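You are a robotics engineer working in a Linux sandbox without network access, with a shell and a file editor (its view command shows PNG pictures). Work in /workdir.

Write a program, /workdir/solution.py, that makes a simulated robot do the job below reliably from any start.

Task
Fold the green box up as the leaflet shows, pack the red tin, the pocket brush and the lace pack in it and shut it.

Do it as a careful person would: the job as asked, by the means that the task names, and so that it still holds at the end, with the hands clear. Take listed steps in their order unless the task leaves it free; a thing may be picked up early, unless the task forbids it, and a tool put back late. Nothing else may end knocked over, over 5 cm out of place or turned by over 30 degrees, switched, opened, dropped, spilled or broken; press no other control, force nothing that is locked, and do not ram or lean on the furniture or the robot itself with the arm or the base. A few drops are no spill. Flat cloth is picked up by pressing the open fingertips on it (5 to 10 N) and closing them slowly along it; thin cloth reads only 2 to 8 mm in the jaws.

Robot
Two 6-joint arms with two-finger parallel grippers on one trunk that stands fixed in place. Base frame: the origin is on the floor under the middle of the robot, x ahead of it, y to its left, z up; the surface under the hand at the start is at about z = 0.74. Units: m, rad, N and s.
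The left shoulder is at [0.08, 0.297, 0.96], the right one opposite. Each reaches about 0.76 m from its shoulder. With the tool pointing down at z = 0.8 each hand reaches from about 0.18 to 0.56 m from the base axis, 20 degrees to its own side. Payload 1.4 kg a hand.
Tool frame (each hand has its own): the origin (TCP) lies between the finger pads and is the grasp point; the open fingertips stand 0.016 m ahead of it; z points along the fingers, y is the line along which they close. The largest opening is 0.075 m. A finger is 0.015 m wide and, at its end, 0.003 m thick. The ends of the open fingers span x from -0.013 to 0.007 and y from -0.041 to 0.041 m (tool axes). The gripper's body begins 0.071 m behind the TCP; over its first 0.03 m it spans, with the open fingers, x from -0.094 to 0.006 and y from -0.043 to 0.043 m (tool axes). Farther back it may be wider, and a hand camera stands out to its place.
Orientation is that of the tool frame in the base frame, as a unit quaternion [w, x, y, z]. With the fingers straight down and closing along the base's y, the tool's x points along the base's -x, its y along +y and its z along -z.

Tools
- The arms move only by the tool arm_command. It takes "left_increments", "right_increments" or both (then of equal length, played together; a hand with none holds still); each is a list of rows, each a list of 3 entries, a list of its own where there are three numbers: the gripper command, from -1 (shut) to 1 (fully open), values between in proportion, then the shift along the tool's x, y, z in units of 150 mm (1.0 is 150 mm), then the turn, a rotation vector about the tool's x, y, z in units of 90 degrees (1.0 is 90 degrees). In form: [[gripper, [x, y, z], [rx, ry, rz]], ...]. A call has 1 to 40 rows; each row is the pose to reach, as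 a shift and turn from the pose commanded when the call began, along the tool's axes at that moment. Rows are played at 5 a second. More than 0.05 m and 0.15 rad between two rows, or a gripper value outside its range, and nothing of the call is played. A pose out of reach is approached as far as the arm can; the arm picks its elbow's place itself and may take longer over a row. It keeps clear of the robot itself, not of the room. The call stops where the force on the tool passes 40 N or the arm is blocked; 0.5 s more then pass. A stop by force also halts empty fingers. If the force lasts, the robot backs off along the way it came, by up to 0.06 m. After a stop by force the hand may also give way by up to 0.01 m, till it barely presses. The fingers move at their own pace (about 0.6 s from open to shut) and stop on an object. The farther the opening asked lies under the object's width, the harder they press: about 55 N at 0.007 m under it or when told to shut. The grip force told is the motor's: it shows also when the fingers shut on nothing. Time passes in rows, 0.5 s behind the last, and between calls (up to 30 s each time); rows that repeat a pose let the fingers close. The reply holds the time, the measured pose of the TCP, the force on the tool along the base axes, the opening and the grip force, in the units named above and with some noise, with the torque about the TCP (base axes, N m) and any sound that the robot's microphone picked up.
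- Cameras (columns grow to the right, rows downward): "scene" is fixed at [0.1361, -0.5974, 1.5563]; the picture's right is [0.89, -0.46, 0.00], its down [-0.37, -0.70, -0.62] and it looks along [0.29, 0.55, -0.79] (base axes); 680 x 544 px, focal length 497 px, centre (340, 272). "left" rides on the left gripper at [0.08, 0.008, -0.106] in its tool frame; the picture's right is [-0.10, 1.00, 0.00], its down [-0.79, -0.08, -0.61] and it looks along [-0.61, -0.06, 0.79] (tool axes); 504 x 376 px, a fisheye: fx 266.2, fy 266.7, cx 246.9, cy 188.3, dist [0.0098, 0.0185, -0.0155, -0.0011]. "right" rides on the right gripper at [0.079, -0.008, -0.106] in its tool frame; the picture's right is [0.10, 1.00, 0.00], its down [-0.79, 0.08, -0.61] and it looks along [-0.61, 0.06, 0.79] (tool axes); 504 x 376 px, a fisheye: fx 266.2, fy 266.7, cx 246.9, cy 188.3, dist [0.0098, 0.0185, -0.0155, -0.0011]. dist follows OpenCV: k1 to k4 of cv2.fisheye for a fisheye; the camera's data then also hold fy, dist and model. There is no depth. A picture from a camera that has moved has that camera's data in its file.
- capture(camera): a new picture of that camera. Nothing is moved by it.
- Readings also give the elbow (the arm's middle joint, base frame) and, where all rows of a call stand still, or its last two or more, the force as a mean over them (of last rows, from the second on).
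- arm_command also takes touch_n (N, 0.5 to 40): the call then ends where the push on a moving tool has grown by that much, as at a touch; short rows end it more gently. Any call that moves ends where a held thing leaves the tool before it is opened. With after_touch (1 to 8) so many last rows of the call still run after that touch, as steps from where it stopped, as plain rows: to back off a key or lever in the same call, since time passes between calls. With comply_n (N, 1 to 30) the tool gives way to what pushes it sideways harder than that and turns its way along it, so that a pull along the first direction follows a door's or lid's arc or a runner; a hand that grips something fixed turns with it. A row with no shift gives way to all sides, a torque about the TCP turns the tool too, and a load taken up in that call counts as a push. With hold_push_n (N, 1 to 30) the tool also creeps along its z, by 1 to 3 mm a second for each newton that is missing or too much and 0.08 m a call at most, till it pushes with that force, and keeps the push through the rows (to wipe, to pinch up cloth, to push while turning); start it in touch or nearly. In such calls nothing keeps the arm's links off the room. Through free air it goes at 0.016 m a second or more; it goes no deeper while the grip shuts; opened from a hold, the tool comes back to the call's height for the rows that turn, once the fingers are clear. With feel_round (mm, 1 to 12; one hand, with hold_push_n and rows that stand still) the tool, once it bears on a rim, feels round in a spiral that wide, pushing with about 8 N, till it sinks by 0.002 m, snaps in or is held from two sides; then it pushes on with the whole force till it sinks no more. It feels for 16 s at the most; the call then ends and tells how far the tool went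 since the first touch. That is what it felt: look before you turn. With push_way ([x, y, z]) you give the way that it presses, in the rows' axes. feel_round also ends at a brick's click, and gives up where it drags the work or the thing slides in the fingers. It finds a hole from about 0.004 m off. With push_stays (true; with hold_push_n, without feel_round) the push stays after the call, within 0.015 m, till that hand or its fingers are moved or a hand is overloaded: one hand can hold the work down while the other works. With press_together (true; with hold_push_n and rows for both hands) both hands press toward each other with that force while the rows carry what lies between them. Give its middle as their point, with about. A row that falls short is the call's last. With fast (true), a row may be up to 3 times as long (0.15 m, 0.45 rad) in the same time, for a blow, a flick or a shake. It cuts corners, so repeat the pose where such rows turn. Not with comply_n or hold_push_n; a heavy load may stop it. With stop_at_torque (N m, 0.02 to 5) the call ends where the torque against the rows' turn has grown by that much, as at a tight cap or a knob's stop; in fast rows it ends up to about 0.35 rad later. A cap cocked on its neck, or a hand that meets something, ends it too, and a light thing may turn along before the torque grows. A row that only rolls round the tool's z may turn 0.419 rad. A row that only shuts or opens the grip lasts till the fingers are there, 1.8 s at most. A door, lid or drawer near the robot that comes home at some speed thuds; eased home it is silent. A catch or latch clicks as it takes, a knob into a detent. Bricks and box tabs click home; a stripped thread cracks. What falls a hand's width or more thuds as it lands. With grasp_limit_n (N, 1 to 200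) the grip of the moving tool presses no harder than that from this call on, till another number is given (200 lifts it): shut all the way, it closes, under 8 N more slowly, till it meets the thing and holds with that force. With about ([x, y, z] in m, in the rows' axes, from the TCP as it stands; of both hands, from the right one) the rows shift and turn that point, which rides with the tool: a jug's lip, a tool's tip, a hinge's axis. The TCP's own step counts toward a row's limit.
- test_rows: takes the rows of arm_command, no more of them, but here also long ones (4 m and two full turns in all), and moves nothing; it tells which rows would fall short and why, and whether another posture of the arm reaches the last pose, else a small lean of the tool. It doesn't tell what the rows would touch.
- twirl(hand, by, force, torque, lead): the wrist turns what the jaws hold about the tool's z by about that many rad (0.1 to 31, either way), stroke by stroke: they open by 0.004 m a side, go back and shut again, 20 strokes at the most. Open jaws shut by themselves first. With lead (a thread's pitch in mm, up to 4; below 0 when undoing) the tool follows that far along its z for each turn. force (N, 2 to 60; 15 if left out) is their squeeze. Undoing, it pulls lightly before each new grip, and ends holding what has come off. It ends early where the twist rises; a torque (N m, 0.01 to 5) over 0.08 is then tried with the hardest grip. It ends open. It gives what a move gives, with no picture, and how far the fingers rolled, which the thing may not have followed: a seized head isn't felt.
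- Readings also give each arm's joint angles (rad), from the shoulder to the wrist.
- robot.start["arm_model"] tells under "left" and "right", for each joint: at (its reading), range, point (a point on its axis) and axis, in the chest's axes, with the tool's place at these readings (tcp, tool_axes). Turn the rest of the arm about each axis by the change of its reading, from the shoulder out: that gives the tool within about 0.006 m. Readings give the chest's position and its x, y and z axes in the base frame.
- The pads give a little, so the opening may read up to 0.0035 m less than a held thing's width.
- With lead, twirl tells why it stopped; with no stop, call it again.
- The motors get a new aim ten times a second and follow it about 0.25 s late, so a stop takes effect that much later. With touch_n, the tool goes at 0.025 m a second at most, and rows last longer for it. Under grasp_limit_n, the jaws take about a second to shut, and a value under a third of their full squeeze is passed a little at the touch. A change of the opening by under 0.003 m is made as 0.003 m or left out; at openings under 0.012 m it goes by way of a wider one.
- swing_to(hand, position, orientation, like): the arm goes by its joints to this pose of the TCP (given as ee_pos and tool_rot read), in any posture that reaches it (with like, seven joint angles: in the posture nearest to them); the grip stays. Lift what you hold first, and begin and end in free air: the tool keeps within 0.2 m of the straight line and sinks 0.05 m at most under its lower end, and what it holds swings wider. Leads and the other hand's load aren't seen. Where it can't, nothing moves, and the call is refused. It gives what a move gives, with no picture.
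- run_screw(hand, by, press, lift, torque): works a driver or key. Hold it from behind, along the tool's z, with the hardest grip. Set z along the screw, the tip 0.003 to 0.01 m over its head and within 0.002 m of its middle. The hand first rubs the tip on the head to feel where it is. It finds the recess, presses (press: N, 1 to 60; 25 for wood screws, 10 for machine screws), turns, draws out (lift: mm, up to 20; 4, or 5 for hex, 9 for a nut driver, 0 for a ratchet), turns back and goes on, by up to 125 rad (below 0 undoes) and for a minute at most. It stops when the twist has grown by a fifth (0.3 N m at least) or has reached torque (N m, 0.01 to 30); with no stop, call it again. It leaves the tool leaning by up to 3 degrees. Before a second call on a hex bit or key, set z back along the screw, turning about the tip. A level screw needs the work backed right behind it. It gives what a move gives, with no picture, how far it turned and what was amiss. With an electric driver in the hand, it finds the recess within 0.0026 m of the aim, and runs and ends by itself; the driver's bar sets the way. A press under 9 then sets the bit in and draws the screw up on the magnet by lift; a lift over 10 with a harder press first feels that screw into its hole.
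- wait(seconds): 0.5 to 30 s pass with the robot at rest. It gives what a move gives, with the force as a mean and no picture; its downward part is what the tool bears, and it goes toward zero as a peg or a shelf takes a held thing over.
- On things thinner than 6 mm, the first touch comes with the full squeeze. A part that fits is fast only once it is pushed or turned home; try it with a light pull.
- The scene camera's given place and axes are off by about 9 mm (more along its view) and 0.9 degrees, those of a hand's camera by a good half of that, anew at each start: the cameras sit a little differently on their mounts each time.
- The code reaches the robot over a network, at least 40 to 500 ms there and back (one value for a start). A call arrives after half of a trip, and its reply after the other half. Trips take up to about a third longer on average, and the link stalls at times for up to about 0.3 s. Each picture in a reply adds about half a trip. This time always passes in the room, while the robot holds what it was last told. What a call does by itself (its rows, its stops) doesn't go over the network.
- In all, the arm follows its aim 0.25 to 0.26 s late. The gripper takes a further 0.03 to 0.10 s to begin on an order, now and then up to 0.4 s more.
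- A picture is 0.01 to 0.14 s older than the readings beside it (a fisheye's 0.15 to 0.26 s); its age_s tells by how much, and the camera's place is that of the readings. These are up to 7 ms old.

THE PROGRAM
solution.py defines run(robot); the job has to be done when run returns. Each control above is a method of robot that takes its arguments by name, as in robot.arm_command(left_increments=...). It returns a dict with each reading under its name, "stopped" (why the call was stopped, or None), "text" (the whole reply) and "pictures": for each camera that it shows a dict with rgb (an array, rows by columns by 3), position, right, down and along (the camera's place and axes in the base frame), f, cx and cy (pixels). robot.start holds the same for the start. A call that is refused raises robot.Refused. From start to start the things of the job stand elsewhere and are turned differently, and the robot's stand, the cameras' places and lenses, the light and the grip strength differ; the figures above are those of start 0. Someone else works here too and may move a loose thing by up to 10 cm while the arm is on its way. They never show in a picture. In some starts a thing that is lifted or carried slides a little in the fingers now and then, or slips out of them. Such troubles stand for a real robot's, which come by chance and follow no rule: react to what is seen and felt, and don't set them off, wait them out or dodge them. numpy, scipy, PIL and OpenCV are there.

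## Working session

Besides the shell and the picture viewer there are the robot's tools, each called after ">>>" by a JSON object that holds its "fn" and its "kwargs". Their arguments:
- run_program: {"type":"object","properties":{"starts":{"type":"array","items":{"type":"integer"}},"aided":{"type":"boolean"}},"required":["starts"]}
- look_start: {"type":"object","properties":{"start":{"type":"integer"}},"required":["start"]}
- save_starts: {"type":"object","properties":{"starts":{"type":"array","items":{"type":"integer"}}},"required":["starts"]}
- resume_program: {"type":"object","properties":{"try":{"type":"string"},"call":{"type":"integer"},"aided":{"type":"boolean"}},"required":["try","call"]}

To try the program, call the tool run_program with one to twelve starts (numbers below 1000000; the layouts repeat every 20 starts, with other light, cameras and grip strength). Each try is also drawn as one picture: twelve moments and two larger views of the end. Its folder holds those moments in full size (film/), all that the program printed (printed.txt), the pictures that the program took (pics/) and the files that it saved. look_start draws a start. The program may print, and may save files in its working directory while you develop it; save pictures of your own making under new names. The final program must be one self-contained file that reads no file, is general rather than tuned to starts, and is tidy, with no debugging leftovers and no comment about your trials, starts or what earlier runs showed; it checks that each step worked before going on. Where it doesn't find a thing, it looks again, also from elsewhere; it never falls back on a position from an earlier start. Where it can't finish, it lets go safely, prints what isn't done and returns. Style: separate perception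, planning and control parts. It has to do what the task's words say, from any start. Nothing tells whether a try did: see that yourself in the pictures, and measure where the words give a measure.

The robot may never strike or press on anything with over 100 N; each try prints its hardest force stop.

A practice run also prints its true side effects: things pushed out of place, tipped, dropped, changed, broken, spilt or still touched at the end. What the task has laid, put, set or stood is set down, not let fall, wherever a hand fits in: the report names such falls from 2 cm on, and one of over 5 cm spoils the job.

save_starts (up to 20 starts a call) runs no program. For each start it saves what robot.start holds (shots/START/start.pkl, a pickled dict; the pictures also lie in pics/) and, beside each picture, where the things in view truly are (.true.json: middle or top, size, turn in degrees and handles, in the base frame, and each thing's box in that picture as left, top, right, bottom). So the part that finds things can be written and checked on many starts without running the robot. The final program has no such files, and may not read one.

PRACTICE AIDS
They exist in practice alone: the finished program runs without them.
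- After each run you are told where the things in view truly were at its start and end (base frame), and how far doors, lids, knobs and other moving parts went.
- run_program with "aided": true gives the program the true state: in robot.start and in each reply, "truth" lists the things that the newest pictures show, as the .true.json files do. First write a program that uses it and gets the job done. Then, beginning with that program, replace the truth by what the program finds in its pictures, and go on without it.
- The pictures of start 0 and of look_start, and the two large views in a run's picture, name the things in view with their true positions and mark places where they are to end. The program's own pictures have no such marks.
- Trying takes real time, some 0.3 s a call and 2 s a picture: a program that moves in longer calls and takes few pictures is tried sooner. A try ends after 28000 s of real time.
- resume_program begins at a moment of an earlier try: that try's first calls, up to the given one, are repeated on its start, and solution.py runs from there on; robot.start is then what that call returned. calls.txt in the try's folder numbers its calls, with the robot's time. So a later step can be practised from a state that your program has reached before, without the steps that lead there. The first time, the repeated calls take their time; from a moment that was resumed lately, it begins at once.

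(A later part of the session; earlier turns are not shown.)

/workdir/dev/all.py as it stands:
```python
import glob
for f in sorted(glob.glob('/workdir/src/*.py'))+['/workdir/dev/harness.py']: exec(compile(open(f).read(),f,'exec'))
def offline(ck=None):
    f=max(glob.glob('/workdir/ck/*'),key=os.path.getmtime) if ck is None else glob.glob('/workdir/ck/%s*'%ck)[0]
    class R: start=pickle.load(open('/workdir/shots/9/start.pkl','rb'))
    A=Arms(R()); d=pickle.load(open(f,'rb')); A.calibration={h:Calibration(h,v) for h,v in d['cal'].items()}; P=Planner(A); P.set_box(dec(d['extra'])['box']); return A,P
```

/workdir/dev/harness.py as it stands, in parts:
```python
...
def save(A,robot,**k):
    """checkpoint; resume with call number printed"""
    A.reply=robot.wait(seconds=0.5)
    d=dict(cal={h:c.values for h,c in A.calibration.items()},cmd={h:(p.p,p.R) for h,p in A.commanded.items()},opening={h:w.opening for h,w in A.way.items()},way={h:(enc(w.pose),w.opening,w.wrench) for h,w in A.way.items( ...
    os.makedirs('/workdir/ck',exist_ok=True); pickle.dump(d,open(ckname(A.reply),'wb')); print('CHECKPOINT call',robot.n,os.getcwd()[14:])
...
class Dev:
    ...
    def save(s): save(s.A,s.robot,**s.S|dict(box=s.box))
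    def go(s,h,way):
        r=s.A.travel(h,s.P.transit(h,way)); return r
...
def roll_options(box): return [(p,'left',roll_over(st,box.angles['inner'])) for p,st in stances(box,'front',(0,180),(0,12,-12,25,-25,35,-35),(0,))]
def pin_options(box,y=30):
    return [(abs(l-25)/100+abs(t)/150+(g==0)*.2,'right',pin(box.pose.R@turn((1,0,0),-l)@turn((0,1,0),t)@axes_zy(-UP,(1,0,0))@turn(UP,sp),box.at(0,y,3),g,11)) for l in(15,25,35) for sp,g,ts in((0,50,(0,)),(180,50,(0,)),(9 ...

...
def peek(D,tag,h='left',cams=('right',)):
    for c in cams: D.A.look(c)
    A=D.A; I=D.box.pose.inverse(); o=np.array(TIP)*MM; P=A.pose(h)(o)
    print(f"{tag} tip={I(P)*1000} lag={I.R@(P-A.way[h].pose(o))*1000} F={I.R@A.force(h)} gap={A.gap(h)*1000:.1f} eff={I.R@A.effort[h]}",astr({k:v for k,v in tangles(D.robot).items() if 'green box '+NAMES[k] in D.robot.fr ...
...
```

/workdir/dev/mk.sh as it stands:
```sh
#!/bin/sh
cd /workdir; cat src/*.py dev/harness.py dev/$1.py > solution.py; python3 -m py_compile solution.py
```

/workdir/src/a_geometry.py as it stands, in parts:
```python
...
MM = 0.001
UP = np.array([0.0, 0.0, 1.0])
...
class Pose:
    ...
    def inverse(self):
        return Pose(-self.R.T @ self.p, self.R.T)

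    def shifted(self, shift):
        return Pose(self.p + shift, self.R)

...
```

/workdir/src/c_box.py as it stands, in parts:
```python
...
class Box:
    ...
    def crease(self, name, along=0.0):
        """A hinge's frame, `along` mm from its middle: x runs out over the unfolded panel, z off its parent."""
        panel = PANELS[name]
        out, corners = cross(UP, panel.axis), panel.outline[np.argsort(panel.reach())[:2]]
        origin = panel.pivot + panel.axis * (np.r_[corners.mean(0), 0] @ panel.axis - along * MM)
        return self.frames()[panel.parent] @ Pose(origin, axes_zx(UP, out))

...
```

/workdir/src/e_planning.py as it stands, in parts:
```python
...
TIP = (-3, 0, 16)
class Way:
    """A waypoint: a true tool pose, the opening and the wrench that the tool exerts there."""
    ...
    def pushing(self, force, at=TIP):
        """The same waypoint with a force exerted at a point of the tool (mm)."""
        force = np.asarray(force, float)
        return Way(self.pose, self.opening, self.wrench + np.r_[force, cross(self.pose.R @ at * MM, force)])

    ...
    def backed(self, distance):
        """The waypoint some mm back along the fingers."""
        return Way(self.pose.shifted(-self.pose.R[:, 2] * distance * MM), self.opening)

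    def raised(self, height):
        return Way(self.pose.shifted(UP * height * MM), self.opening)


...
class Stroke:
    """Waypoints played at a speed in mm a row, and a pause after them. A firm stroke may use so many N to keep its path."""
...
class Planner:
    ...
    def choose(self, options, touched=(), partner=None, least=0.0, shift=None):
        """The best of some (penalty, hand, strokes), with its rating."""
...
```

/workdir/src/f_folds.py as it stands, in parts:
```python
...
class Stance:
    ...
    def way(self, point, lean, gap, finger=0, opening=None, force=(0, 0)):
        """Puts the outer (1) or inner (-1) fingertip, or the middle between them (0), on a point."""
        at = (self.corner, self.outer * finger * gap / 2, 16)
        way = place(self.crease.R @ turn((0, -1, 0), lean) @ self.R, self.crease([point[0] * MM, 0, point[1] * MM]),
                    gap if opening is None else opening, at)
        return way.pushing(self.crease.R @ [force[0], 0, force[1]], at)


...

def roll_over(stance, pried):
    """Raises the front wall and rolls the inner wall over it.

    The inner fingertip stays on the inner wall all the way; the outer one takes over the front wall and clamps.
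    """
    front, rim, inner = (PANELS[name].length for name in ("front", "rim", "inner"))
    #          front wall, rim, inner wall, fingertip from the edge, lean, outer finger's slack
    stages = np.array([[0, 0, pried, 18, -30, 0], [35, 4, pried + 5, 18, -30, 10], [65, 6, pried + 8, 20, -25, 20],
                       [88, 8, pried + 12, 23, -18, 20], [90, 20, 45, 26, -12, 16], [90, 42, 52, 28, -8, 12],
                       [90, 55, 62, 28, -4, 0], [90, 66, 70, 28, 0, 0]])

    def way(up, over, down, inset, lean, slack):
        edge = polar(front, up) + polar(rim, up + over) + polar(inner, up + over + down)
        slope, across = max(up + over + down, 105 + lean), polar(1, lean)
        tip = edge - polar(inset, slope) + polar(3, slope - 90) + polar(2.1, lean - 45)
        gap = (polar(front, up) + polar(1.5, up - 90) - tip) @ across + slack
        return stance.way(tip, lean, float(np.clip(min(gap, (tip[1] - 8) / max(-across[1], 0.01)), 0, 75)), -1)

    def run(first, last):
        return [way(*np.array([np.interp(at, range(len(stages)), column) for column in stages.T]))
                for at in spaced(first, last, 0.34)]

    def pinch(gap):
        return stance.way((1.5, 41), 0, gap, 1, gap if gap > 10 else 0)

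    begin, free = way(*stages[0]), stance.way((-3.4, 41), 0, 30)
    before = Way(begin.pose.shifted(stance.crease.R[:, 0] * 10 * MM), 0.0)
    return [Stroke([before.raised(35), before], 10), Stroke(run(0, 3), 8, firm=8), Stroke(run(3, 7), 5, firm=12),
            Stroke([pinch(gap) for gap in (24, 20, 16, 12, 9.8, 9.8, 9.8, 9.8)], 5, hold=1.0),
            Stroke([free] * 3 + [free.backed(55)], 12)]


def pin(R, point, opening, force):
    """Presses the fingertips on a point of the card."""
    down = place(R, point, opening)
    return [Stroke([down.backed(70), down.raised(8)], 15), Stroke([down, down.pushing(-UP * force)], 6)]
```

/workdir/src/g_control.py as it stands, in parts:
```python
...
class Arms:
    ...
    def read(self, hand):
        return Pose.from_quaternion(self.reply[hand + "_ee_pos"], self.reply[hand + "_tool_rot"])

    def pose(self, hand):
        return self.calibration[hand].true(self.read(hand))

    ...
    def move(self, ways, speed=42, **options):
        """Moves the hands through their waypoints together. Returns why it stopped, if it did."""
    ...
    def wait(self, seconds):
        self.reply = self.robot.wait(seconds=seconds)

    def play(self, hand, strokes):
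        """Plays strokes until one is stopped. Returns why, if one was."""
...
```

```bash
cd /workdir; cat src/d_vision.py; ls runs/031_start14 runs/031_start14/pics | head -60; cat runs/031_start14/printed.txt
```

```text
# =============================================================================
# Perception
# =============================================================================

FINGERTIP_MARKS = np.array([[6.4, -39, 16], [6.4, 39, 16]]) * MM


class View:
    """One picture with its lens and the best known pose of its camera."""

    def __init__(self, picture, name):
        self.name, self.rgb = name, np.asarray(picture["rgb"])
        u, _, vt = np.linalg.svd(np.column_stack([picture["right"], picture["down"], picture["along"]]))
        self.given = self.pose = Pose(picture["position"], u @ vt)
        self.focal = np.array([picture["f"], picture.get("fy", picture["f"])], float)
        self.centre = np.array([picture["cx"], picture["cy"]], float)
        self.lens = np.array(picture["dist"], float) if picture.get("model") == "fisheye" else None
        self.doubt = (0.02, 0.08)
        self.read = None
        r, g, b = self.rgb.astype(np.float32).transpose(2, 0, 1)
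        self.green = cv2.GaussianBlur(np.minimum(g - r, 2 * (g - b)) / (g + r + 14), (0, 0), 0.7)
        self.bright = cv2.GaussianBlur(g, (0, 0), 0.6)
        self.blocked = np.zeros(g.shape, np.float32)

    def stretch(self, angle):
        a2 = angle * angle
        return 1 + a2 * (self.lens[0] + a2 * (self.lens[1] + a2 * (self.lens[2] + a2 * self.lens[3])))

    def project(self, points, pose=None):
        pose = pose or self.pose
        q = (np.asarray(points, float) - pose.p) @ pose.R
        if self.lens is None:
            return q[..., :2] / np.maximum(q[..., 2:], 1e-3) * self.focal + self.centre
        r = np.linalg.norm(q[..., :2], axis=-1) + 1e-12
        angle = np.minimum(np.arctan2(r, q[..., 2]), 1.5)
        return q[..., :2] * (angle * self.stretch(angle) / r)[..., None] * self.focal + self.centre

    def rays(self, pixels):
        m = (np.asarray(pixels, float) - self.centre) / self.focal
        r = np.linalg.norm(m, axis=-1) + 1e-12
        angle = np.arctan(r) if self.lens is None else np.minimum(r, 1.5)
        for _ in range(0 if self.lens is None else 5):
            angle = np.minimum(r / self.stretch(angle), 1.5)
        return np.concatenate([m * (np.sin(angle) / r)[..., None], np.cos(angle)[..., None]], -1) @ self.pose.R.T

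    def block(self, centres, radii, own=False):
        """Marks the parts of the picture that some balls hide."""
        if own:
            kept = np.r_[:FINGER_COUNT + 15]
            centres, radii = centres[kept], radii[kept] + np.where(kept < FINGER_COUNT, 2 * MM, 5 * MM)
        ring = np.radians(np.arange(0, 360, 30))
        ring = np.outer(np.cos(ring), self.pose.R[:, 0]) + np.outer(np.sin(ring), self.pose.R[:, 1])
        rims = self.project(centres[:, None] + ring * radii[:, None, None]).astype(np.int32)
        ahead = (centres - self.pose.p) @ self.pose.R[:, 2] > radii
        half = FINGER_COUNT // 2
        groups = [np.r_[:half], np.r_[half:2 * half], np.r_[2 * half:2 * half + 12]]
        groups += [np.r_[k - 1, k] for k in range(2 * half + 13, len(centres)) if k != 2 * half + 18]
        for group in groups:
            if ahead[group].any():
                cv2.fillConvexPoly(self.blocked, cv2.convexHull(rims[group[ahead[group]]].reshape(-1, 2)), 1.0)

    def shows(self, pixels, border=4):
        height, width = self.green.shape
        inside = np.all((pixels > border) & (pixels < np.array([width, height]) - 1 - border), -1)
        if self.lens is not None:
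            inside &= np.linalg.norm((pixels - self.centre) / self.focal, axis=-1) < 1.06
        return inside & (sample(self.blocked, pixels) < 0.5)


def sample(image, pixels):
    flat = np.asarray(pixels, np.float32).reshape(-1, 2)
    if not len(flat):
        return np.zeros(pixels.shape[:-1] + image.shape[2:], image.dtype)
    grid = np.resize(flat, (-(-len(flat) // 1024), 1024, 2))
    values = cv2.remap(image, grid[..., 0], grid[..., 1], cv2.INTER_LINEAR, borderMode=cv2.BORDER_REPLICATE)
    return values.reshape((-1,) + image.shape[2:])[:len(flat)].reshape(pixels.shape[:-1] + image.shape[2:])


def find_fingertips(views):
    """Pixels of the two open fingertips, from pictures of one hand over changing backgrounds."""
    bright = np.percentile([view.bright for view in views], 85, axis=0).astype(np.float32)
    tips = []
    for u, v in np.round(views[0].project(views[0].read(FINGERTIP_MARKS), views[0].given)).astype(int):
        window = cv2.resize(bright[v - 35:v + 45, u - 45:u + 45], None, fx=4, fy=4, interpolation=cv2.INTER_CUBIC)
        dark = window < 0.55 * np.percentile(window, 5) + 0.45 * np.median(window[:80])
        _, labels, stats, _ = cv2.connectedComponentsWithStats(dark.astype(np.uint8))
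        finger = labels == 1 + stats[1:, cv2.CC_STAT_AREA].argmax()
        top = np.flatnonzero(finger.sum(1) >= 8)[0]
        tips.append([(np.flatnonzero(finger[top + 8]).mean() + 0.5) / 4 - 45.5 + u, top / 4 - 35.5 + v])
    return np.array(tips)


class Outline:
    """The points of the box's outline in one view, matched to edges found in the picture."""

    def __init__(self, view, box, reach):
        frames = box.frames()
        panel, local, points, outward, along = [], [], [], [], []
        for k, (name, frame) in enumerate(frames.items()):
            xyz, out = EDGES[name]
            eye = frame.inverse()(view.pose.p)
            cut_edge_seen = np.sum((eye - xyz) * out, 1) > 0
            xyz = xyz + np.outer(np.where(cut_edge_seen, -0.5 * MM, 1.5 * MM) * np.sign(eye[2]), UP)
            panel.append(np.full(len(xyz), k))
            local.append(xyz)
            points.append(frame(xyz))
            outward.append((out + np.outer(np.where(cut_edge_seen, -0.1, 0.1) * np.sign(eye[2]), UP)) @ frame.R.T)
            along.append(np.cross(UP, out) @ frame.R.T)
        panel, local, points, outward, along = map(np.concatenate, (panel, local, points, outward, along))
        pixels = view.project(points)
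        tangent = view.project(points + along * MM) - pixels
        normal = tangent[:, ::-1] * [1, -1] / (np.linalg.norm(tangent, axis=1)[:, None] + 1e-9)
        normal *= np.where(np.sum(normal * (view.project(points + outward * MM) - pixels), 1) < 0, -1, 1)[:, None]
        keep = np.flatnonzero(view.shows(pixels))
        for distance in (1.5, 4.0, 7.0):
            keep = keep[box.depths(view.pose.p, view.rays(pixels[keep] + normal[keep] * distance), frames)[1] < 0]
        found, shift = self.search(view, pixels[keep], normal[keep], reach)
        self.view, self.expected = view, panel[keep]
        keep = keep[found]
        self.panel, self.local, self.normal = panel[keep], local[keep], normal[keep]
        self.target = pixels[keep] + self.normal * shift[found, None]

    @staticmethod
    def search(view, pixels, normal, reach):
        """The step from green to anything else that lies nearest along each normal."""
        steps = np.arange(-reach - 3, reach + 3.1, 0.5)
        lines = pixels[:, None] + normal[:, None] * steps[:, None]
        green, rows = sample(view.green, lines), np.arange(len(pixels))
        drop = np.where((green[:, :-6] > 0.12) & (green[:, 6:] < 0.1), green[:, :-6] - green[:, 6:], 0)
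        drop *= np.exp(-0.5 * (steps[3:-3] / reach) ** 2)
        best = drop.argmax(1)
        window = best[:, None] + np.arange(6)
        weight = np.maximum(green[:, :-1] - green[:, 1:], 0)[rows[:, None], window] ** 2 + 1e-12
        shift = np.sum(weight * (steps[window] + 0.25), 1) / weight.sum(1) + 0.5
        edge = pixels + normal * shift[:, None]
        lit = sample(view.bright, edge + normal * 3.5) > 0.55 * sample(view.bright, edge - normal * 2)
        return (drop[rows, best] > 0.08) & lit & view.shows(edge + normal * 2), shift

    def linearise(self, box, free):
        """Pixel errors and their slopes by the box's pose, the free hinges and the camera's pose."""
        frames, view = box.frames(), self.view
        R = np.array([frame.R for frame in frames.values()])[self.panel]
        points = np.einsum("nij,nj->ni", R, self.local) + np.array([frame.p for frame in frames.values()])[self.panel]
        pixels = view.project(points)
        slope = np.column_stack([np.sum((view.project(points + step) - pixels) * self.normal, 1) / 1e-5
                                 for step in np.eye(3) * 1e-5])
        by_box = [slope, np.cross(points - box.pose.p, slope)]
        for name in free:
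            moved = np.array([name in hinges_above(other) for other in frames])[self.panel]
            frame, panel = frames[name], PANELS[name]
            by_box.append((np.cross(points - frame(panel.pivot), slope) @ frame.R @ panel.axis * moved)[:, None])
        by_camera = -np.hstack([slope, np.cross(points - view.pose.p, slope)])
        return np.sum((pixels - self.target) * self.normal, 1), np.hstack(by_box), by_camera


class Fit:
    """Adjusts a box (and, a little, the cameras) until its outline lies on the edges in the views."""

    def __init__(self, views, box, slide, hinges=None, reaches=(16, 10, 6, 4, 3), tip=1e-4):
        hinges = hinges or {}
        self.views, self.free = [copy.copy(view) for view in views], list(hinges)
        spread = np.r_[slide, slide, tip / 10, tip, tip, slide * 8, np.radians(list(hinges.values())),
                       np.repeat([view.doubt for view in views], 3)]
        own = 6 + len(hinges)
        x = np.zeros(len(spread))

        def apply():
            self.box = Box(box.pose.nudged(x[:6]), box.angles | {
                name: box.angles[name] + math.degrees(change) for name, change in zip(hinges, x[6:own])})
            for k, view in enumerate(self.views):
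                view.pose = views[k].pose.nudged(x[own + 6 * k:own + 6 * k + 6])

        apply()
        for reach in reaches:
            self.outlines = [Outline(view, self.box, reach) for view in self.views]
            noise = max(reach / 5, 0.5)
            for _ in range(3):
                self.information, gradient, self.errors = np.diag(spread ** -2.0), x / spread ** 2, []
                for k, outline in enumerate(self.outlines):
                    error, by_box, by_camera = outline.linearise(self.box, self.free)
                    slopes = np.zeros((len(error), len(x)))
                    slopes[:, :own], slopes[:, own + 6 * k:own + 6 * k + 6] = by_box, by_camera
                    weighted = slopes.T / (2 * noise * (1 + (error / noise) ** 2)) ** 2
                    self.information += weighted @ slopes
                    gradient += weighted @ error
                    self.errors.append(error)
                x = x - np.linalg.solve(self.information, gradient)
                apply()
        self.covariance = np.linalg.inv(self.information)
        self.doubt = dict(zip(hinges, np.degrees(np.sqrt(np.diag(self.covariance)[6:own]))))
        self.matched = sum(int(np.sum(abs(error) < 1.2)) for error in self.errors)
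        self.expected = sum(len(outline.expected) for outline in self.outlines)


def calibrate(views, blank):
    """Both arms' errors and the blank's pose, from hand pictures of the flat blank."""
    sights, marks = [], []
    for view in views:
        fit = Fit([view], blank, 1e-5, reaches=(40, 30, 24, 16, 10, 6, 4, 3))
        if fit.matched >= 50 and fit.matched > 0.45 * fit.expected:
            noise = fit.covariance[6:, 6:] + np.diag([0.5 * MM] * 3 + [0.002] * 3) ** 2
            sights.append((view, Posture(view.name, view.read), blank.pose.inverse() @ fit.views[0].pose,
                           np.linalg.cholesky(np.linalg.inv(noise)).T))
    for hand in HANDS:
        own = [view for view in views if view.name == hand]
        if sum(sight[0].name == hand for sight in sights) < 3:
            raise Failure("the %s hand's camera does not see the blank well enough" % hand)
        marks.append((own[0], find_fingertips(own)))

    def unpack(x):
        return ({hand: Calibration(hand, Calibration.MEAN + x[16 * k:16 * k + 16] * Calibration.SPREAD)
                 for k, hand in enumerate(HANDS)},
                blank.pose.nudged(np.r_[x[32:34] * 0.03, x[34] * MM, 0, 0, x[35] * 0.1]))

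    def residuals(x):
        arms, pose = unpack(x)
        out = [x]
        for view, posture, seen, weight in sights:
            arm = arms[view.name]
            camera = arm.true(view.read, posture) @ arm.mount(view.read.inverse() @ view.given)
            out.append(weight @ camera.minus(pose @ seen))
        for view, tips in marks:
            mount = arms[view.name].mount(view.read.inverse() @ view.given)
            out.append((view.project(FINGERTIP_MARKS, mount) - tips).ravel() / 0.5)
        return np.concatenate(out)

    solution = least_squares(residuals, np.zeros(36), max_nfev=6)
    solution = least_squares(residuals, solution.x, loss="soft_l1", f_scale=2.0, max_nfev=6)
    arms, pose = unpack(solution.x)
    return arms, Box(pose), float(np.sqrt(np.mean(solution.fun ** 2)))


def search_blank(views):
    """A coarse pose of the flat blank: its shape matched against the green seen on the table."""
    cell, size = 0.006, 256
    xs, ys = (np.arange(size) - 60) * cell, (np.arange(size) - 140) * cell
    ground = np.stack([*np.meshgrid(xs, ys, indexing="ij"), np.full((size, size), TABLE_Z + CARD)], -1)
    evidence = np.zeros((size, size))
    for view in views:
        pixels = view.project(ground)
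        green, bright = sample(view.green, pixels), sample(view.bright, pixels)
        seen = view.shows(pixels) & ((ground - view.pose.p) @ view.pose.R[:, 2] > 0.05)
        evidence += seen * np.where(green > 0.12, 1.0, np.where(bright > 70, -0.6, -0.05))
    spectrum = np.fft.rfft2(evidence)
    offsets = np.stack(np.meshgrid(*[np.fft.fftfreq(size, 1 / (size * cell))] * 2, indexing="ij"), -1)
    best = (-np.inf,)
    for yaw in range(0, 360, 4):
        local = offsets @ turn(UP, yaw)[:2, :2]
        near = np.linalg.norm(local, axis=-1) < 0.37
        shape = np.zeros((size, size))
        shape[near] = np.min([panel.beyond(local[near]) for panel in PANELS.values()], 0) < 2 * MM
        score = np.fft.irfft2(spectrum * np.conj(np.fft.rfft2(shape)), (size, size)) / shape.sum()
        i, j = np.unravel_index(score.argmax(), score.shape)
        best = max(best, (score[i, j], xs[i], ys[j], yaw))
    return Box(Pose.planar(best[1], best[2], TABLE_Z, best[3])), best[0]


runs/031_start14:
calls.txt
film
film.png
obs000.pkl
pics
printed.txt
solution.py

runs/031_start14/pics:
310_left.json
310_left.png
321_left.json
321_left.png
336_left.json
336_left.png
339_left.json
339_left.png
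341_left.json
341_left.png
343_left.json
343_left.png
345_left.json
345_left.png
347_left.json
347_left.png
349_left.json
349_left.png
350_right.json
350_right.png
351_scene.json
351_scene.png
nearest ck /workdir/ck/547.9_0.266_0.353_0.976_0.410_-0.060_0.790.pkl
ratings 1.0 0.5771797067621263
0 tip=[ -12.2 -208.2    3. ] lag=[-3.1  3.   2.8] F=[0.5 0.1 0.7] gap=0.0 eff=[0. 0. 0.] in16 s+86 fe+85 be+85 s-88 fe-85 be-85
1 tip=[ -6.5 -91.   88.2] lag=[ 2.6  0.5 -2.2] F=[ 5.4 -3.5  0.7] gap=47.3 eff=[ 0.1  0.6 -1.3] fr90 ri7 in25 s+85 fe+90 be+85 s-86 fe-90 be-85
2 tip=[-13.3 -68.5  43. ] lag=[-4.2  0.6 -3.9] F=[-5.   2.5  5.2] gap=26.8 eff=[-2.4  0.9 -6.8] fr90 ri80 in62 s+88 fe+93 be+85 s-88 fe-93 be-85
  ! 284 arm_command stopped in row 8 (left hand): the held thing left the tool; the commanded pose is now the measured one
3.0 tip=[-11.2 -72.2  46.4] lag=[-2.2  0.8 -0.3] F=[ 6.9 -3.5  0.1] gap=19.8 eff=[-2.4  0.9 -6.8] fr89 ri86 in68 s+89 fe+90 be+85 s-89 fe-90 be-85
3.2 tip=[-12.7 -75.8  46.7] lag=[-3.6  1.2 -0. ] F=[ 2.4 -1.5  0.1] gap=14.5 eff=[-2.4  0.9 -6.8] fr89 ri88 in76 s+89 fe+90 be+85 s-89 fe-90 be-85
3.4 tip=[-12.2 -74.3  47.8] lag=[-3.1  3.8  1. ] F=[-4.   1.3  1.2] gap=13.7 eff=[-2.4  0.9 -6.8] fr89 ri85 in80 s+89 fe+90 be+85 s-89 fe-90 be-85
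3.6 tip=[-12.3 -74.5  47.7] lag=[-3.2  3.6  0.9] F=[-1.6 -0.1  1.5] gap=13.5 eff=[-2.4  0.9 -6.8] fr89 ri85 in81 s+89 fe+90 be+85 s-89 fe-90 be-85
4 tip=[ 13.4 -77.7  93.8] lag=[-0.8  0.4 -2.8] F=[-4.2  2.8 -0.6] gap=30.4 eff=[0. 0. 0.] fr52 ri49 in45 s+89 fe+87 be+85 s-88 fe-86 be-85
rolled t=606 [fr52 ri49 in45 s+89 fe+87 be+85 s-88 fe-86 be-85] moved [8.  2.8] 1.1 fit 256/525
CHECKPOINT call 299 031_start14
```

View /workdir/v/leaf.png

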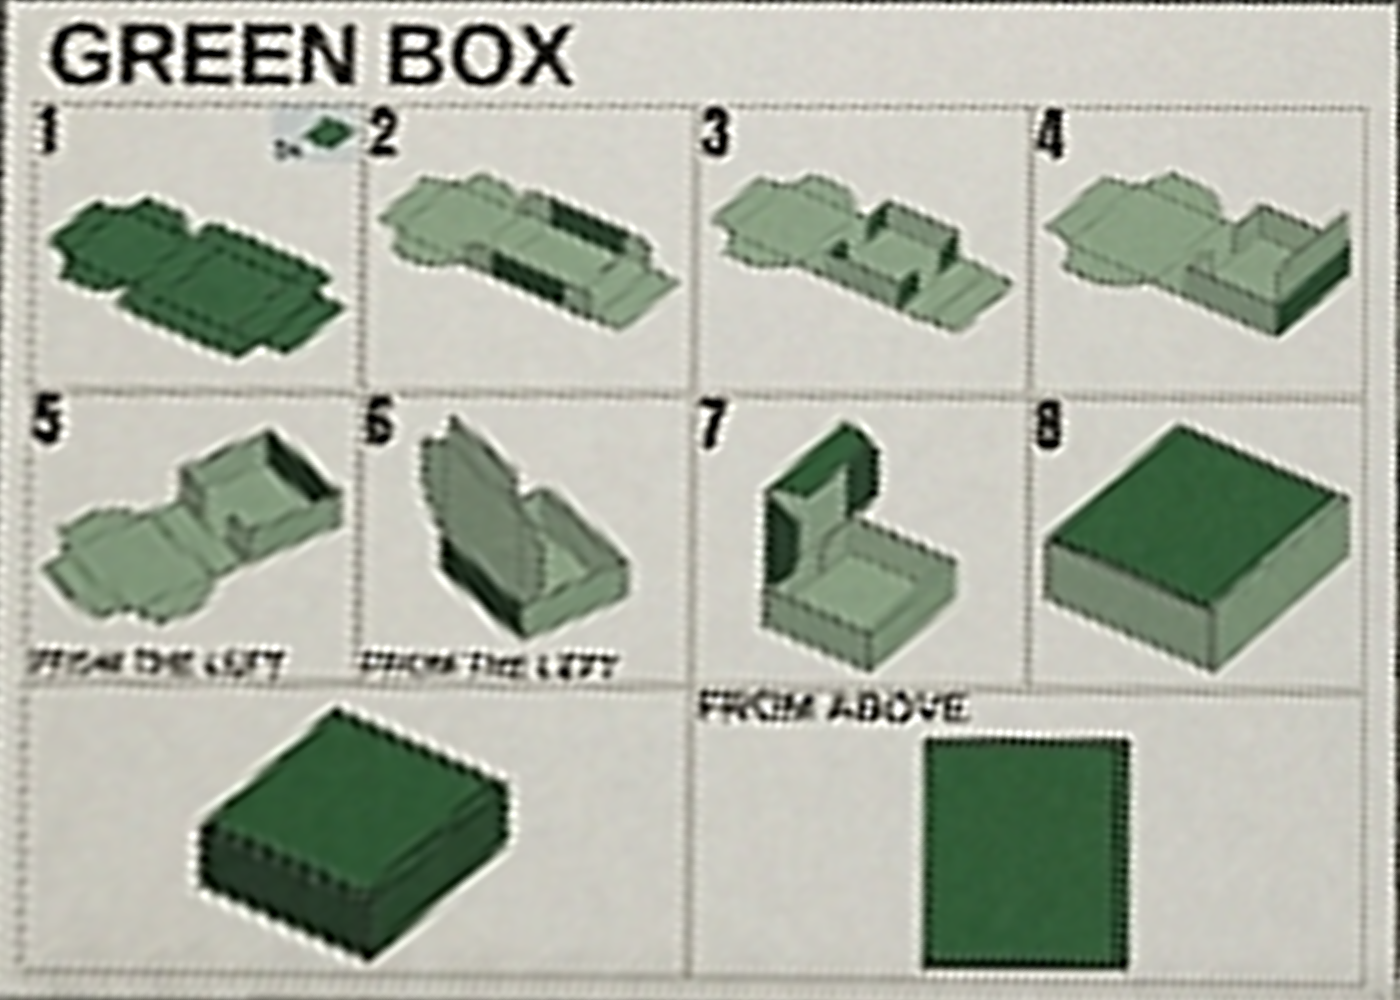

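```bash
cd /workdir; cat dev/mont.py; python3 dev/mont.py v/m.png 2 800 runs/031_start14/pics/{336,339,343,347}_left.png; tail -30 runs/031_start14/calls.txt | cut -c1-200
```

```text
import sys,cv2,numpy as np
out=sys.argv[1]; cols=int(sys.argv[2]); w=int(sys.argv[3]); fs=sys.argv[4:]
ims=[]
for f in fs:
    im=cv2.imread(f); im=cv2.resize(im,(w,int(w*0.78)),interpolation=cv2.INTER_AREA if w<im.shape[1] else cv2.INTER_CUBIC)
    cv2.putText(im,f.split('/')[-1][:-4],(4,16),0,0.5,(0,255,255),1); ims.append(im)
while len(ims)%cols: ims.append(ims[0]*0)
cv2.imwrite(out,np.vstack([np.hstack(ims[i:i+cols]) for i in range(0,len(ims),cols)]))
270 576.1 s arm_command
271 577.3 s arm_command
272 578.4 s arm_command
273 579.5 s arm_command
274 580.8 s arm_command
275 581.9 s arm_command
276 583.4 s arm_command
277 584.5 s arm_command
278 585.6 s arm_command
279 586.8 s arm_command
280 588.4 s arm_command
281 589.5 s arm_command
282 591.4 s arm_command
283 591.6 s capture
284 594.6 s arm_command
285 595.7 s arm_command
286 595.9 s capture
287 597.2 s arm_command
288 597.4 s capture
289 598.6 s arm_command
290 598.9 s capture
291 600.1 s arm_command
292 600.3 s capture
293 603.0 s arm_command
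294 603.2 s capture
295 605.5 s arm_command
296 605.7 s capture
297 606.0 s capture
298 606.3 s capture
299 607.8 s wait
```

View /workdir/v/m.png

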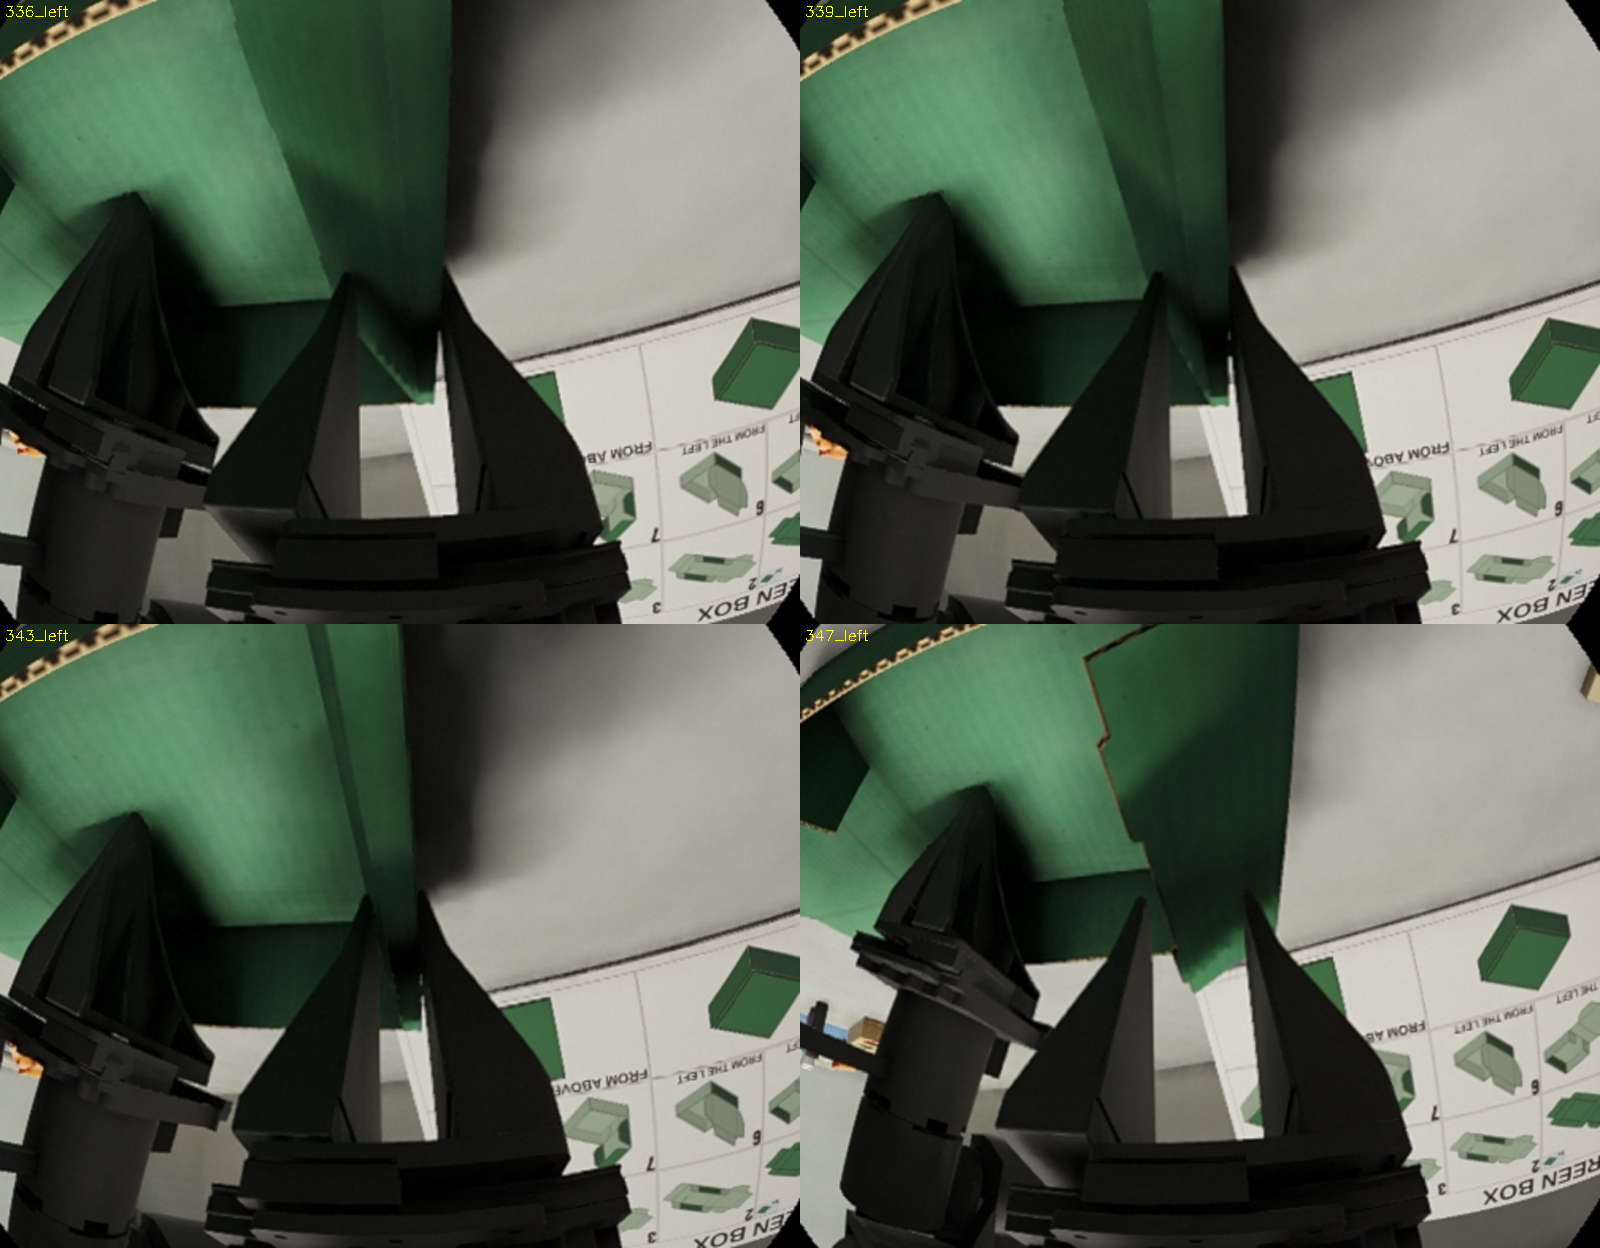

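```bash
cd /workdir; python3 - <<'E'
s=open('src/f_folds.py').read()
a=s.index("    stages = np.array("); b=s.index("    def way(up, over")
s=s[:a]+'''    stages = np.array([[0, 0, pried, 17, -30, 0], [35, 4, pried + 5, 17, -30, 10], [65, 6, pried + 8, 17, -25, 20],
                       [88, 8, pried + 12, 17, -18, 20], [90, 20, 45, 17, -12, 16], [90, 45, 52, 16, -8, 12],
                       [90, 62, 58, 15, -3, 0], [90, 76, 68, 14, 3, 0]])

'''+s[b:]
a=s.index("    def pinch(gap)"); b=s.index("def pin(R")
s=s[:a]+'''    def pinch(gap):
        height = front - math.sqrt(42 ** 2 - max(gap - 9.8, 10) ** 2)
        return stance.way((1.5 - 2, height), 3, gap, 1, gap if gap > 10 else 0)

    begin, free = way(*stages[0]), stance.way((-3.4, 19), 0, 30)
    before = Way(begin.pose.shifted(stance.crease.R[:, 0] * 10 * MM), 0.0)
    return [Stroke([before.raised(35), before], 10), Stroke(run(0, 3), 8, firm=8), Stroke(run(3, 7), 5, firm=12),
            Stroke([pinch(gap) for gap in (31, 27, 23, 19, 15, 9.8, 9.8, 9.8)], 5, hold=1.0),
            Stroke([free] * 3 + [free.backed(70)], 12)]


'''+s[b:]
s=s.replace("12)]\n\n\n\n\ndef roll_over","12)]\n\n\ndef roll_over")
open('src/f_folds.py','w').write(s)
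E
cat > dev/t3.py <<'E'
exec(open('/workdir/dev/all.py').read())
A,P=offline('547.9')
T=['front','rim','inner',('front ear',1),('front ear',-1)]
r,h,S=P.choose(roll_options(P.box),T); print(r,h)
I=P.box.pose.inverse()
for s in S:
    print([ (np.round(I(w.pose(np.array(TIP)*MM))[1:]*1000).tolist(),round(w.opening*1000)) for w in s.ways])
print(P.choose(pin_options(P.box),['base'],S[3].ways[-1])[:2])
E
python3 dev/t3.py; sh dev/mk.sh x1
```

```text
1.0 left
[([-211.0, 36.0], 0), ([-211.0, 1.0], 0)]
[([-201.0, 1.0], 0), ([-194.0, 28.0], 0), ([-182.0, 52.0], 0), ([-164.0, 72.0], 0), ([-153.0, 82.0], 14), ([-140.0, 89.0], 27), ([-128.0, 94.0], 37), ([-115.0, 96.0], 43), ([-103.0, 96.0], 47), ([-90.0, 95.0], 52)]
[([-90.0, 95.0], 52), ([-85.0, 91.0], 54), ([-80.0, 87.0], 56), ([-75.0, 82.0], 57), ([-71.0, 75.0], 58), ([-69.0, 68.0], 58), ([-67.0, 61.0], 57), ([-64.0, 56.0], 53), ([-62.0, 51.0], 48), ([-61.0, 46.0], 42), ([-62.0, 41.0], 40), ([-64.0, 37.0], 38), ([-67.0, 33.0], 35)]
[([-65.0, 27.0], 31), ([-67.0, 25.0], 27), ([-69.0, 23.0], 23), ([-71.0, 22.0], 19), ([-73.0, 23.0], 15), ([-76.0, 23.0], 0), ([-76.0, 23.0], 0), ([-76.0, 23.0], 0)]
[([-78.0, 25.0], 30), ([-78.0, 25.0], 30), ([-78.0, 25.0], 30), ([-78.0, 88.0], 30)]
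(0.5771797067621263, 'right')
```

>>> {"fn": "resume_program", "kwargs": {"try": "029_start14", "call": 252, "aided": true}}

```text
start 14: the program ran to its end; ended at 607 s after 46 calls; force stops 0; side effects: none; picture: runs/032_start14/film.png
truly, at the start (base frame, m): green box middle [0.362, -0.159, 0.741], turned 175.0 degrees; red tin middle [0.261, 0.217, 0.757], turned -117.0 degrees; green box inside top [0.362, -0.161, 0.743], turned 175.0 degrees; pocket brush middle [0.337, 0.178, 0.758], turned -117.0 degrees; lace pack middle [0.408, 0.142, 0.756], turned -117.0 degrees; goods board middle [0.328, 0.183, 0.744], turned -117.0 degrees; green box right side middle [0.242, -0.148, 0.741], turned to -0.0 degrees (shut 90.0, open 0.0); green box right front ear middle [0.252, -0.041, 0.741], turned to -0.0 degrees (shut 90.0, open 0.0); green box front wall middle [0.373, -0.049, 0.741], turned to -0.0 degrees (shut 90.0, open 0.0); green box right back ear middle [0.232, -0.255, 0.741], turned to 0.0 degrees (shut 90.0, open 0.0); green box back wall middle [0.352, -0.269, 0.741], turned to -0.0 degrees (shut 90.0, open 0.0); green box wall top middle [0.376, -0.017, 0.741], turned to -0.0 degrees (shut 90.0, open 0.0); green box inner wall middle [0.379, 0.015, 0.741], turned to -0.0 degrees (shut 90.0, open 0.0); green box left side middle [0.482, -0.171, 0.741], turned to 0.0 degrees (shut 90.0, open 0.0); green box left front ear middle [0.492, -0.063, 0.741], turned to -0.0 degrees (shut 90.0, open 0.0); green box left back ear middle [0.472, -0.278, 0.741], turned to 0.0 degrees (shut 90.0, open 0.0)
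truly, at the end (base frame, m): green box middle [0.328, -0.204, 0.742], turned 149.0 degrees; red tin middle [0.261, 0.217, 0.757], turned -117.0 degrees; green box inside top [0.327, -0.205, 0.743], turned 149.0 degrees; pocket brush middle [0.337, 0.178, 0.758], turned -117.0 degrees; lace pack middle [0.408, 0.142, 0.756], turned -117.0 degrees; green box inner wall middle [0.375, -0.124, 0.807], turned to 73.8 degrees (shut 90.0, open 0.0); green box wall top middle [0.388, -0.102, 0.791], turned to 27.6 degrees (shut 90.0, open 0.0); green box right front ear middle [0.314, -0.102, 0.772], turned to 85.5 degrees (shut 90.0, open 0.0); green box front wall middle [0.379, -0.118, 0.764], turned to 52.0 degrees (shut 90.0, open 0.0); green box right back ear middle [0.232, -0.241, 0.772], turned to 84.9 degrees (shut 90.0, open 0.0); green box left back ear middle [0.342, -0.306, 0.772], turned to 84.7 degrees (shut 90.0, open 0.0); green box back wall middle [0.272, -0.299, 0.742], turned to 0.0 degrees (shut 90.0, open 0.0); green box left front ear middle [0.424, -0.167, 0.772], turned to 85.5 degrees (shut 90.0, open 0.0); green box right side middle [0.248, -0.157, 0.771], turned to 87.6 degrees (shut 90.0, open 0.0); green box left side middle [0.408, -0.251, 0.771], turned to 87.6 degrees (shut 90.0, open 0.0); green box lid middle [0.218, -0.39, 0.742], turned to -0.0 degrees (shut 90.0, open 0.0)
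truly, parts that move: green box right side turns from 90 (shut) to 0 (open) degrees: -0 at the start, -0 to 87.6 on the way, 87.6 at the end; green box right front ear turns from 90 (shut) to 0 (open) degrees: -0 at the start, -0 to 90.7 on the way, 85.5 at the end; green box front wall turns from 90 (shut) to 0 (open) degrees: -0 at the start, -0 to 90.6 on the way, 52 at the end; green box right back ear turns from 90 (shut) to 0 (open) degrees: 0 at the start, 0 to 84.9 on the way, 84.9 at the end; green box back wall turns from 90 (shut) to 0 (open) degrees: -0 at the start, -0 to -0 on the way, 0 at the end; green box wall top turns from 90 (shut) to 0 (open) degrees: -0 at the start, -0.5 to 56.7 on the way, 27.6 at the end; green box inner wall turns from 90 (shut) to 0 (open) degrees: -0 at the start, -0 to 127.1 on the way, 73.8 at the end; green box left side turns from 90 (shut) to 0 (open) degrees: 0 at the start, 0 to 88.2 on the way, 87.6 at the end
nearest ck /workdir/ck/547.9_0.266_0.353_0.976_0.410_-0.060_0.790.pkl
ratings 1.0 0.5771797067621263
0 tip=[ -11.8 -208.1    3.9] lag=[-2.8  3.4  2.8] F=[ 0.9 -0.8  1.7] gap=0.0 eff=[0. 0. 0.] in16 s+86 fe+85 be+85 s-88 fe-85 be-85
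1 tip=[ -6.8 -86.8  97.1] lag=[2.3 3.6 2.5] F=[ 6.3 -4.4  1.4] gap=50.5 eff=[ 0.2  0.3 -1.5] fr89 ri8 in27 s+85 fe+89 be+85 s-86 fe-90 be-85
2 tip=[-11.1 -65.6  36.2] lag=[-2.1  1.2  3.6] F=[ 4.  -2.   2.9] gap=35.2 eff=[-0.9  0.4 -4.9] fr90 ri14 in125 s+86 fe+90 be+85 s-86 fe-90 be-85
3.0 tip=[-11.8 -68.6  36.4] lag=[-2.7 -1.3 11.7] F=[-0.3 -0.1  2.4] gap=27.8 eff=[-0.9  0.4 -4.9] fr90 ri21 in127 s+86 fe+90 be+85 s-86 fe-90 be-85
3.2 tip=[-12.  -71.7  36.5] lag=[-2.9 -0.4 14. ] F=[-0.  -0.9  4.3] gap=20.8 eff=[-0.9  0.4 -4.9] fr90 ri32 in126 s+86 fe+90 be+85 s-87 fe-90 be-85
3.4 tip=[-11.8 -77.2  35.8] lag=[-2.7 -1.4 13.2] F=[ 3.9 -4.7  1.3] gap=9.7 eff=[-0.9  0.4 -4.9] fr91 ri54 in124 s+87 fe+90 be+85 s-87 fe-90 be-85
3.6 tip=[-11.8 -77.7  35.5] lag=[-2.7 -1.8 12.8] F=[ 0.6 -2.6  1. ] gap=8.5 eff=[-0.9  0.4 -4.9] fr90 ri57 in123 s+88 fe+90 be+85 s-88 fe-90 be-85
4 tip=[ 19.1 -74.6  85.8] lag=[-1.4  3.5 -2.3] F=[-1.3  1.1  0.3] gap=30.9 eff=[0. 0. 0.] fr52 ri28 in74 s+88 fe+86 be+85 s-88 fe-86 be-85
rolled t=605 [fr52 ri28 in74 s+88 fe+86 be+85 s-88 fe-86 be-85] moved [-0.1 -0.1] 0.0 fit 301/511
CHECKPOINT call 298 032_start14
```

```bash
cd /workdir; cat > dev/x1.py <<'E'
def run(robot):
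    D=Dev(robot); A=D.A; T=['front','rim','inner',('front ear',1),('front ear',-1)]
    r,h,S=D.P.choose(roll_options(D.box),T); r2,h2,S2=D.P.choose(pin_options(D.box),['base'],S[3].ways[-1]); print('ratings',r,r2)
    D.go('right',S2[0].ways[0]); A.play('right',S2); D.go('left',S[0].ways[0])
    for k,x in enumerate(S[:4]):
        A.play('left',[x])
        if k>=2: peek(D,k,cams=('left',))
    D.save()
    w=S[3].ways[-1]
    A.move({'left':[w,w]},5,grasp_limit_n=14); peek(D,'lim',cams=('left',))
    for F in(10,18,26):
        A.move({'left':[w.pushing(-UP*F)]*2},6); peek(D,'F%d'%F,cams=('left',))
    A.wait(6); peek(D,'held',cams=('left',))
    A.move({'left':[w]*2},6); peek(D,'eased',cams=('left',))
    A.move({'left':[Way(w.pose,.02)]*3},6,grasp_limit_n=200); peek(D,'open',cams=('left',))
    D.save()
E
sh dev/mk.sh x1
```

```text
(no output)
```

>>> {"fn": "resume_program", "kwargs": {"try": "029_start14", "call": 252, "aided": true}}

```text
start 14: the program ran to its end; ended at 632 s after 48 calls; force stops 0; side effects: wj box is still touched; wj box front is still touched; wj box inner is still touched; picture: runs/033_start14/film.png
truly, at the start (base frame, m): green box middle [0.362, -0.159, 0.741], turned 175.0 degrees; red tin middle [0.261, 0.217, 0.757], turned -117.0 degrees; green box inside top [0.362, -0.161, 0.743], turned 175.0 degrees; pocket brush middle [0.337, 0.178, 0.758], turned -117.0 degrees; lace pack middle [0.408, 0.142, 0.756], turned -117.0 degrees; goods board middle [0.328, 0.183, 0.744], turned -117.0 degrees; green box right side middle [0.242, -0.148, 0.741], turned to -0.0 degrees (shut 90.0, open 0.0); green box right front ear middle [0.252, -0.041, 0.741], turned to -0.0 degrees (shut 90.0, open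 0.0); green box front wall middle [0.373, -0.049, 0.741], turned to -0.0 degrees (shut 90.0, open 0.0); green box right back ear middle [0.232, -0.255, 0.741], turned to 0.0 degrees (shut 90.0, open 0.0); green box back wall middle [0.352, -0.269, 0.741], turned to -0.0 degrees (shut 90.0, open 0.0); green box wall top middle [0.376, -0.017, 0.741], turned to -0.0 degrees (shut 90.0, open 0.0); green box inner wall middle [0.379, 0.015, 0.741], turned to -0.0 degrees (shut 90.0, open 0.0); green box left side middle [0.482, -0.171, 0.741], turned to 0.0 degrees (shut 90.0, open 0.0); green box left front ear middle [0.492, -0.063, 0.741], turned to -0.0 degrees (shut 90.0, open 0.0); green box left back ear middle [0.472, -0.278, 0.741], turned to 0.0 degrees (shut 90.0, open 0.0)
truly, at the end (base frame, m): green box middle [0.328, -0.204, 0.741], turned 149.0 degrees; red tin middle [0.261, 0.217, 0.757], turned -117.0 degrees; green box inside top [0.327, -0.205, 0.743], turned 149.0 degrees; pocket brush middle [0.337, 0.178, 0.758], turned -117.0 degrees; lace pack middle [0.408, 0.142, 0.756], turned -117.0 degrees; green box inner wall middle [0.364, -0.143, 0.776], turned to 116.1 degrees (shut 90.0, open 0.0); green box front wall middle [0.37, -0.134, 0.771], turned to 89.8 degrees (shut 90.0, open 0.0); green box wall top middle [0.369, -0.136, 0.802], turned to 51.6 degrees (shut 90.0, open 0.0); green box right front ear middle [0.314, -0.104, 0.772], turned to 89.6 degrees (shut 90.0, open 0.0); green box right back ear middle [0.233, -0.241, 0.772], turned to 84.8 degrees (shut 90.0, open 0.0); green box back wall middle [0.272, -0.299, 0.741], turned to 0.0 degrees (shut 90.0, open 0.0); green box left back ear middle [0.341, -0.306, 0.772], turned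 to 84.7 degrees (shut 90.0, open 0.0); green box right side middle [0.249, -0.157, 0.771], turned to 88.0 degrees (shut 90.0, open 0.0); green box left side middle [0.408, -0.251, 0.771], turned to 88.0 degrees (shut 90.0, open 0.0); green box lid middle [0.218, -0.39, 0.741], turned to -0.0 degrees (shut 90.0, open 0.0); green box right lid wing middle [0.122, -0.337, 0.742], turned to 0.1 degrees (shut 90.0, open 0.0)
truly, parts that move: green box right side turns from 90 (shut) to 0 (open) degrees: -0 at the start, -0 to 88 on the way, 88 at the end; green box right front ear turns from 90 (shut) to 0 (open) degrees: -0 at the start, -0 to 90.7 on the way, 89.6 at the end; green box front wall turns from 90 (shut) to 0 (open) degrees: -0 at the start, -0 to 90.6 on the way, 89.8 at the end; green box right back ear turns from 90 (shut) to 0 (open) degrees: 0 at the start, 0 to 84.9 on the way, 84.8 at the end; green box back wall turns from 90 (shut) to 0 (open) degrees: -0 at the start, -0 to -0 on the way, 0 at the end; green box wall top turns from 90 (shut) to 0 (open) degrees: -0 at the start, -0.5 to 61.1 on the way, 51.6 at the end; green box inner wall turns from 90 (shut) to 0 (open) degrees: -0 at the start, -0 to 125.3 on the way, 116.1 at the end; green box left side turns from 90 (shut) to 0 (open) degrees: 0 at the start, 0 to 88.2 on the way, 88 at the end
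nearest ck /workdir/ck/547.9_0.266_0.353_0.976_0.410_-0.060_0.790.pkl
ratings 1.0 0.5771797067621263
2 tip=[-11.5 -65.3  37. ] lag=[-2.4  1.4  4.4] F=[ 5.8 -3.5  4.5] gap=34.2 eff=[-0.7  0.2 -4.6] fr90 ri16 in123 s+85 fe+90 be+85 s-86 fe-90 be-85
3 tip=[-12.5 -77.5  37.4] lag=[-3.4 -1.6 14.7] F=[ 0.8 -3.   1.7] gap=8.5 eff=[0. 0. 0.] fr90 ri57 in123 s+88 fe+90 be+85 s-88 fe-90 be-85
CHECKPOINT call 285 033_start14
lim tip=[-12.5 -77.4  37.4] lag=[-3.5 -1.5 14.7] F=[-2.1 -0.4  3.7] gap=9.2 eff=[0. 0. 0.] fr90 ri58 in121 s+88 fe+90 be+85 s-88 fe-90 be-85
F10 tip=[-10.4 -75.7  33.7] lag=[-1.3  0.2 11.1] F=[ 2.2 -2.2 12.2] gap=9.0 eff=[0. 0. 0.] fr90 ri60 in120 s+88 fe+90 be+85 s-88 fe-90 be-85
F18 tip=[ -6.5 -75.2  29.8] lag=[2.6 0.7 7.2] F=[ 0.4 -0.2 19.7] gap=9.2 eff=[0. 0. 0.] fr90 ri60 in119 s+88 fe+90 be+85 s-88 fe-90 be-85
F26 tip=[ -1.9 -74.5   9. ] lag=[  7.1   1.4 -13.6] F=[-3.4  0.  21.1] gap=9.6 eff=[0. 0. 0.] fr90 ri61 in119 s+88 fe+90 be+85 s-88 fe-90 be-85
held tip=[ -0.7 -74.8   3.8] lag=[  8.4   1.1 -18.9] F=[-4.1  1.4 19.8] gap=9.2 eff=[0. 0. 0.] fr90 ri61 in118 s+88 fe+90 be+85 s-88 fe-90 be-85
eased tip=[ -9.8 -77.5  12.2] lag=[ -0.7  -1.6 -10.4] F=[-2.6  0.3 -0.5] gap=9.3 eff=[0. 0. 0.] fr90 ri61 in118 s+88 fe+90 be+85 s-88 fe-90 be-85
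open tip=[-10.7 -72.9  17. ] lag=[-1.7  3.  -5.7] F=[-2.1  1.1 -0.1] gap=20.4 eff=[0. 0. 0.] fr90 ri52 in116 s+88 fe+90 be+85 s-88 fe-90 be-85
CHECKPOINT call 300 033_start14
```

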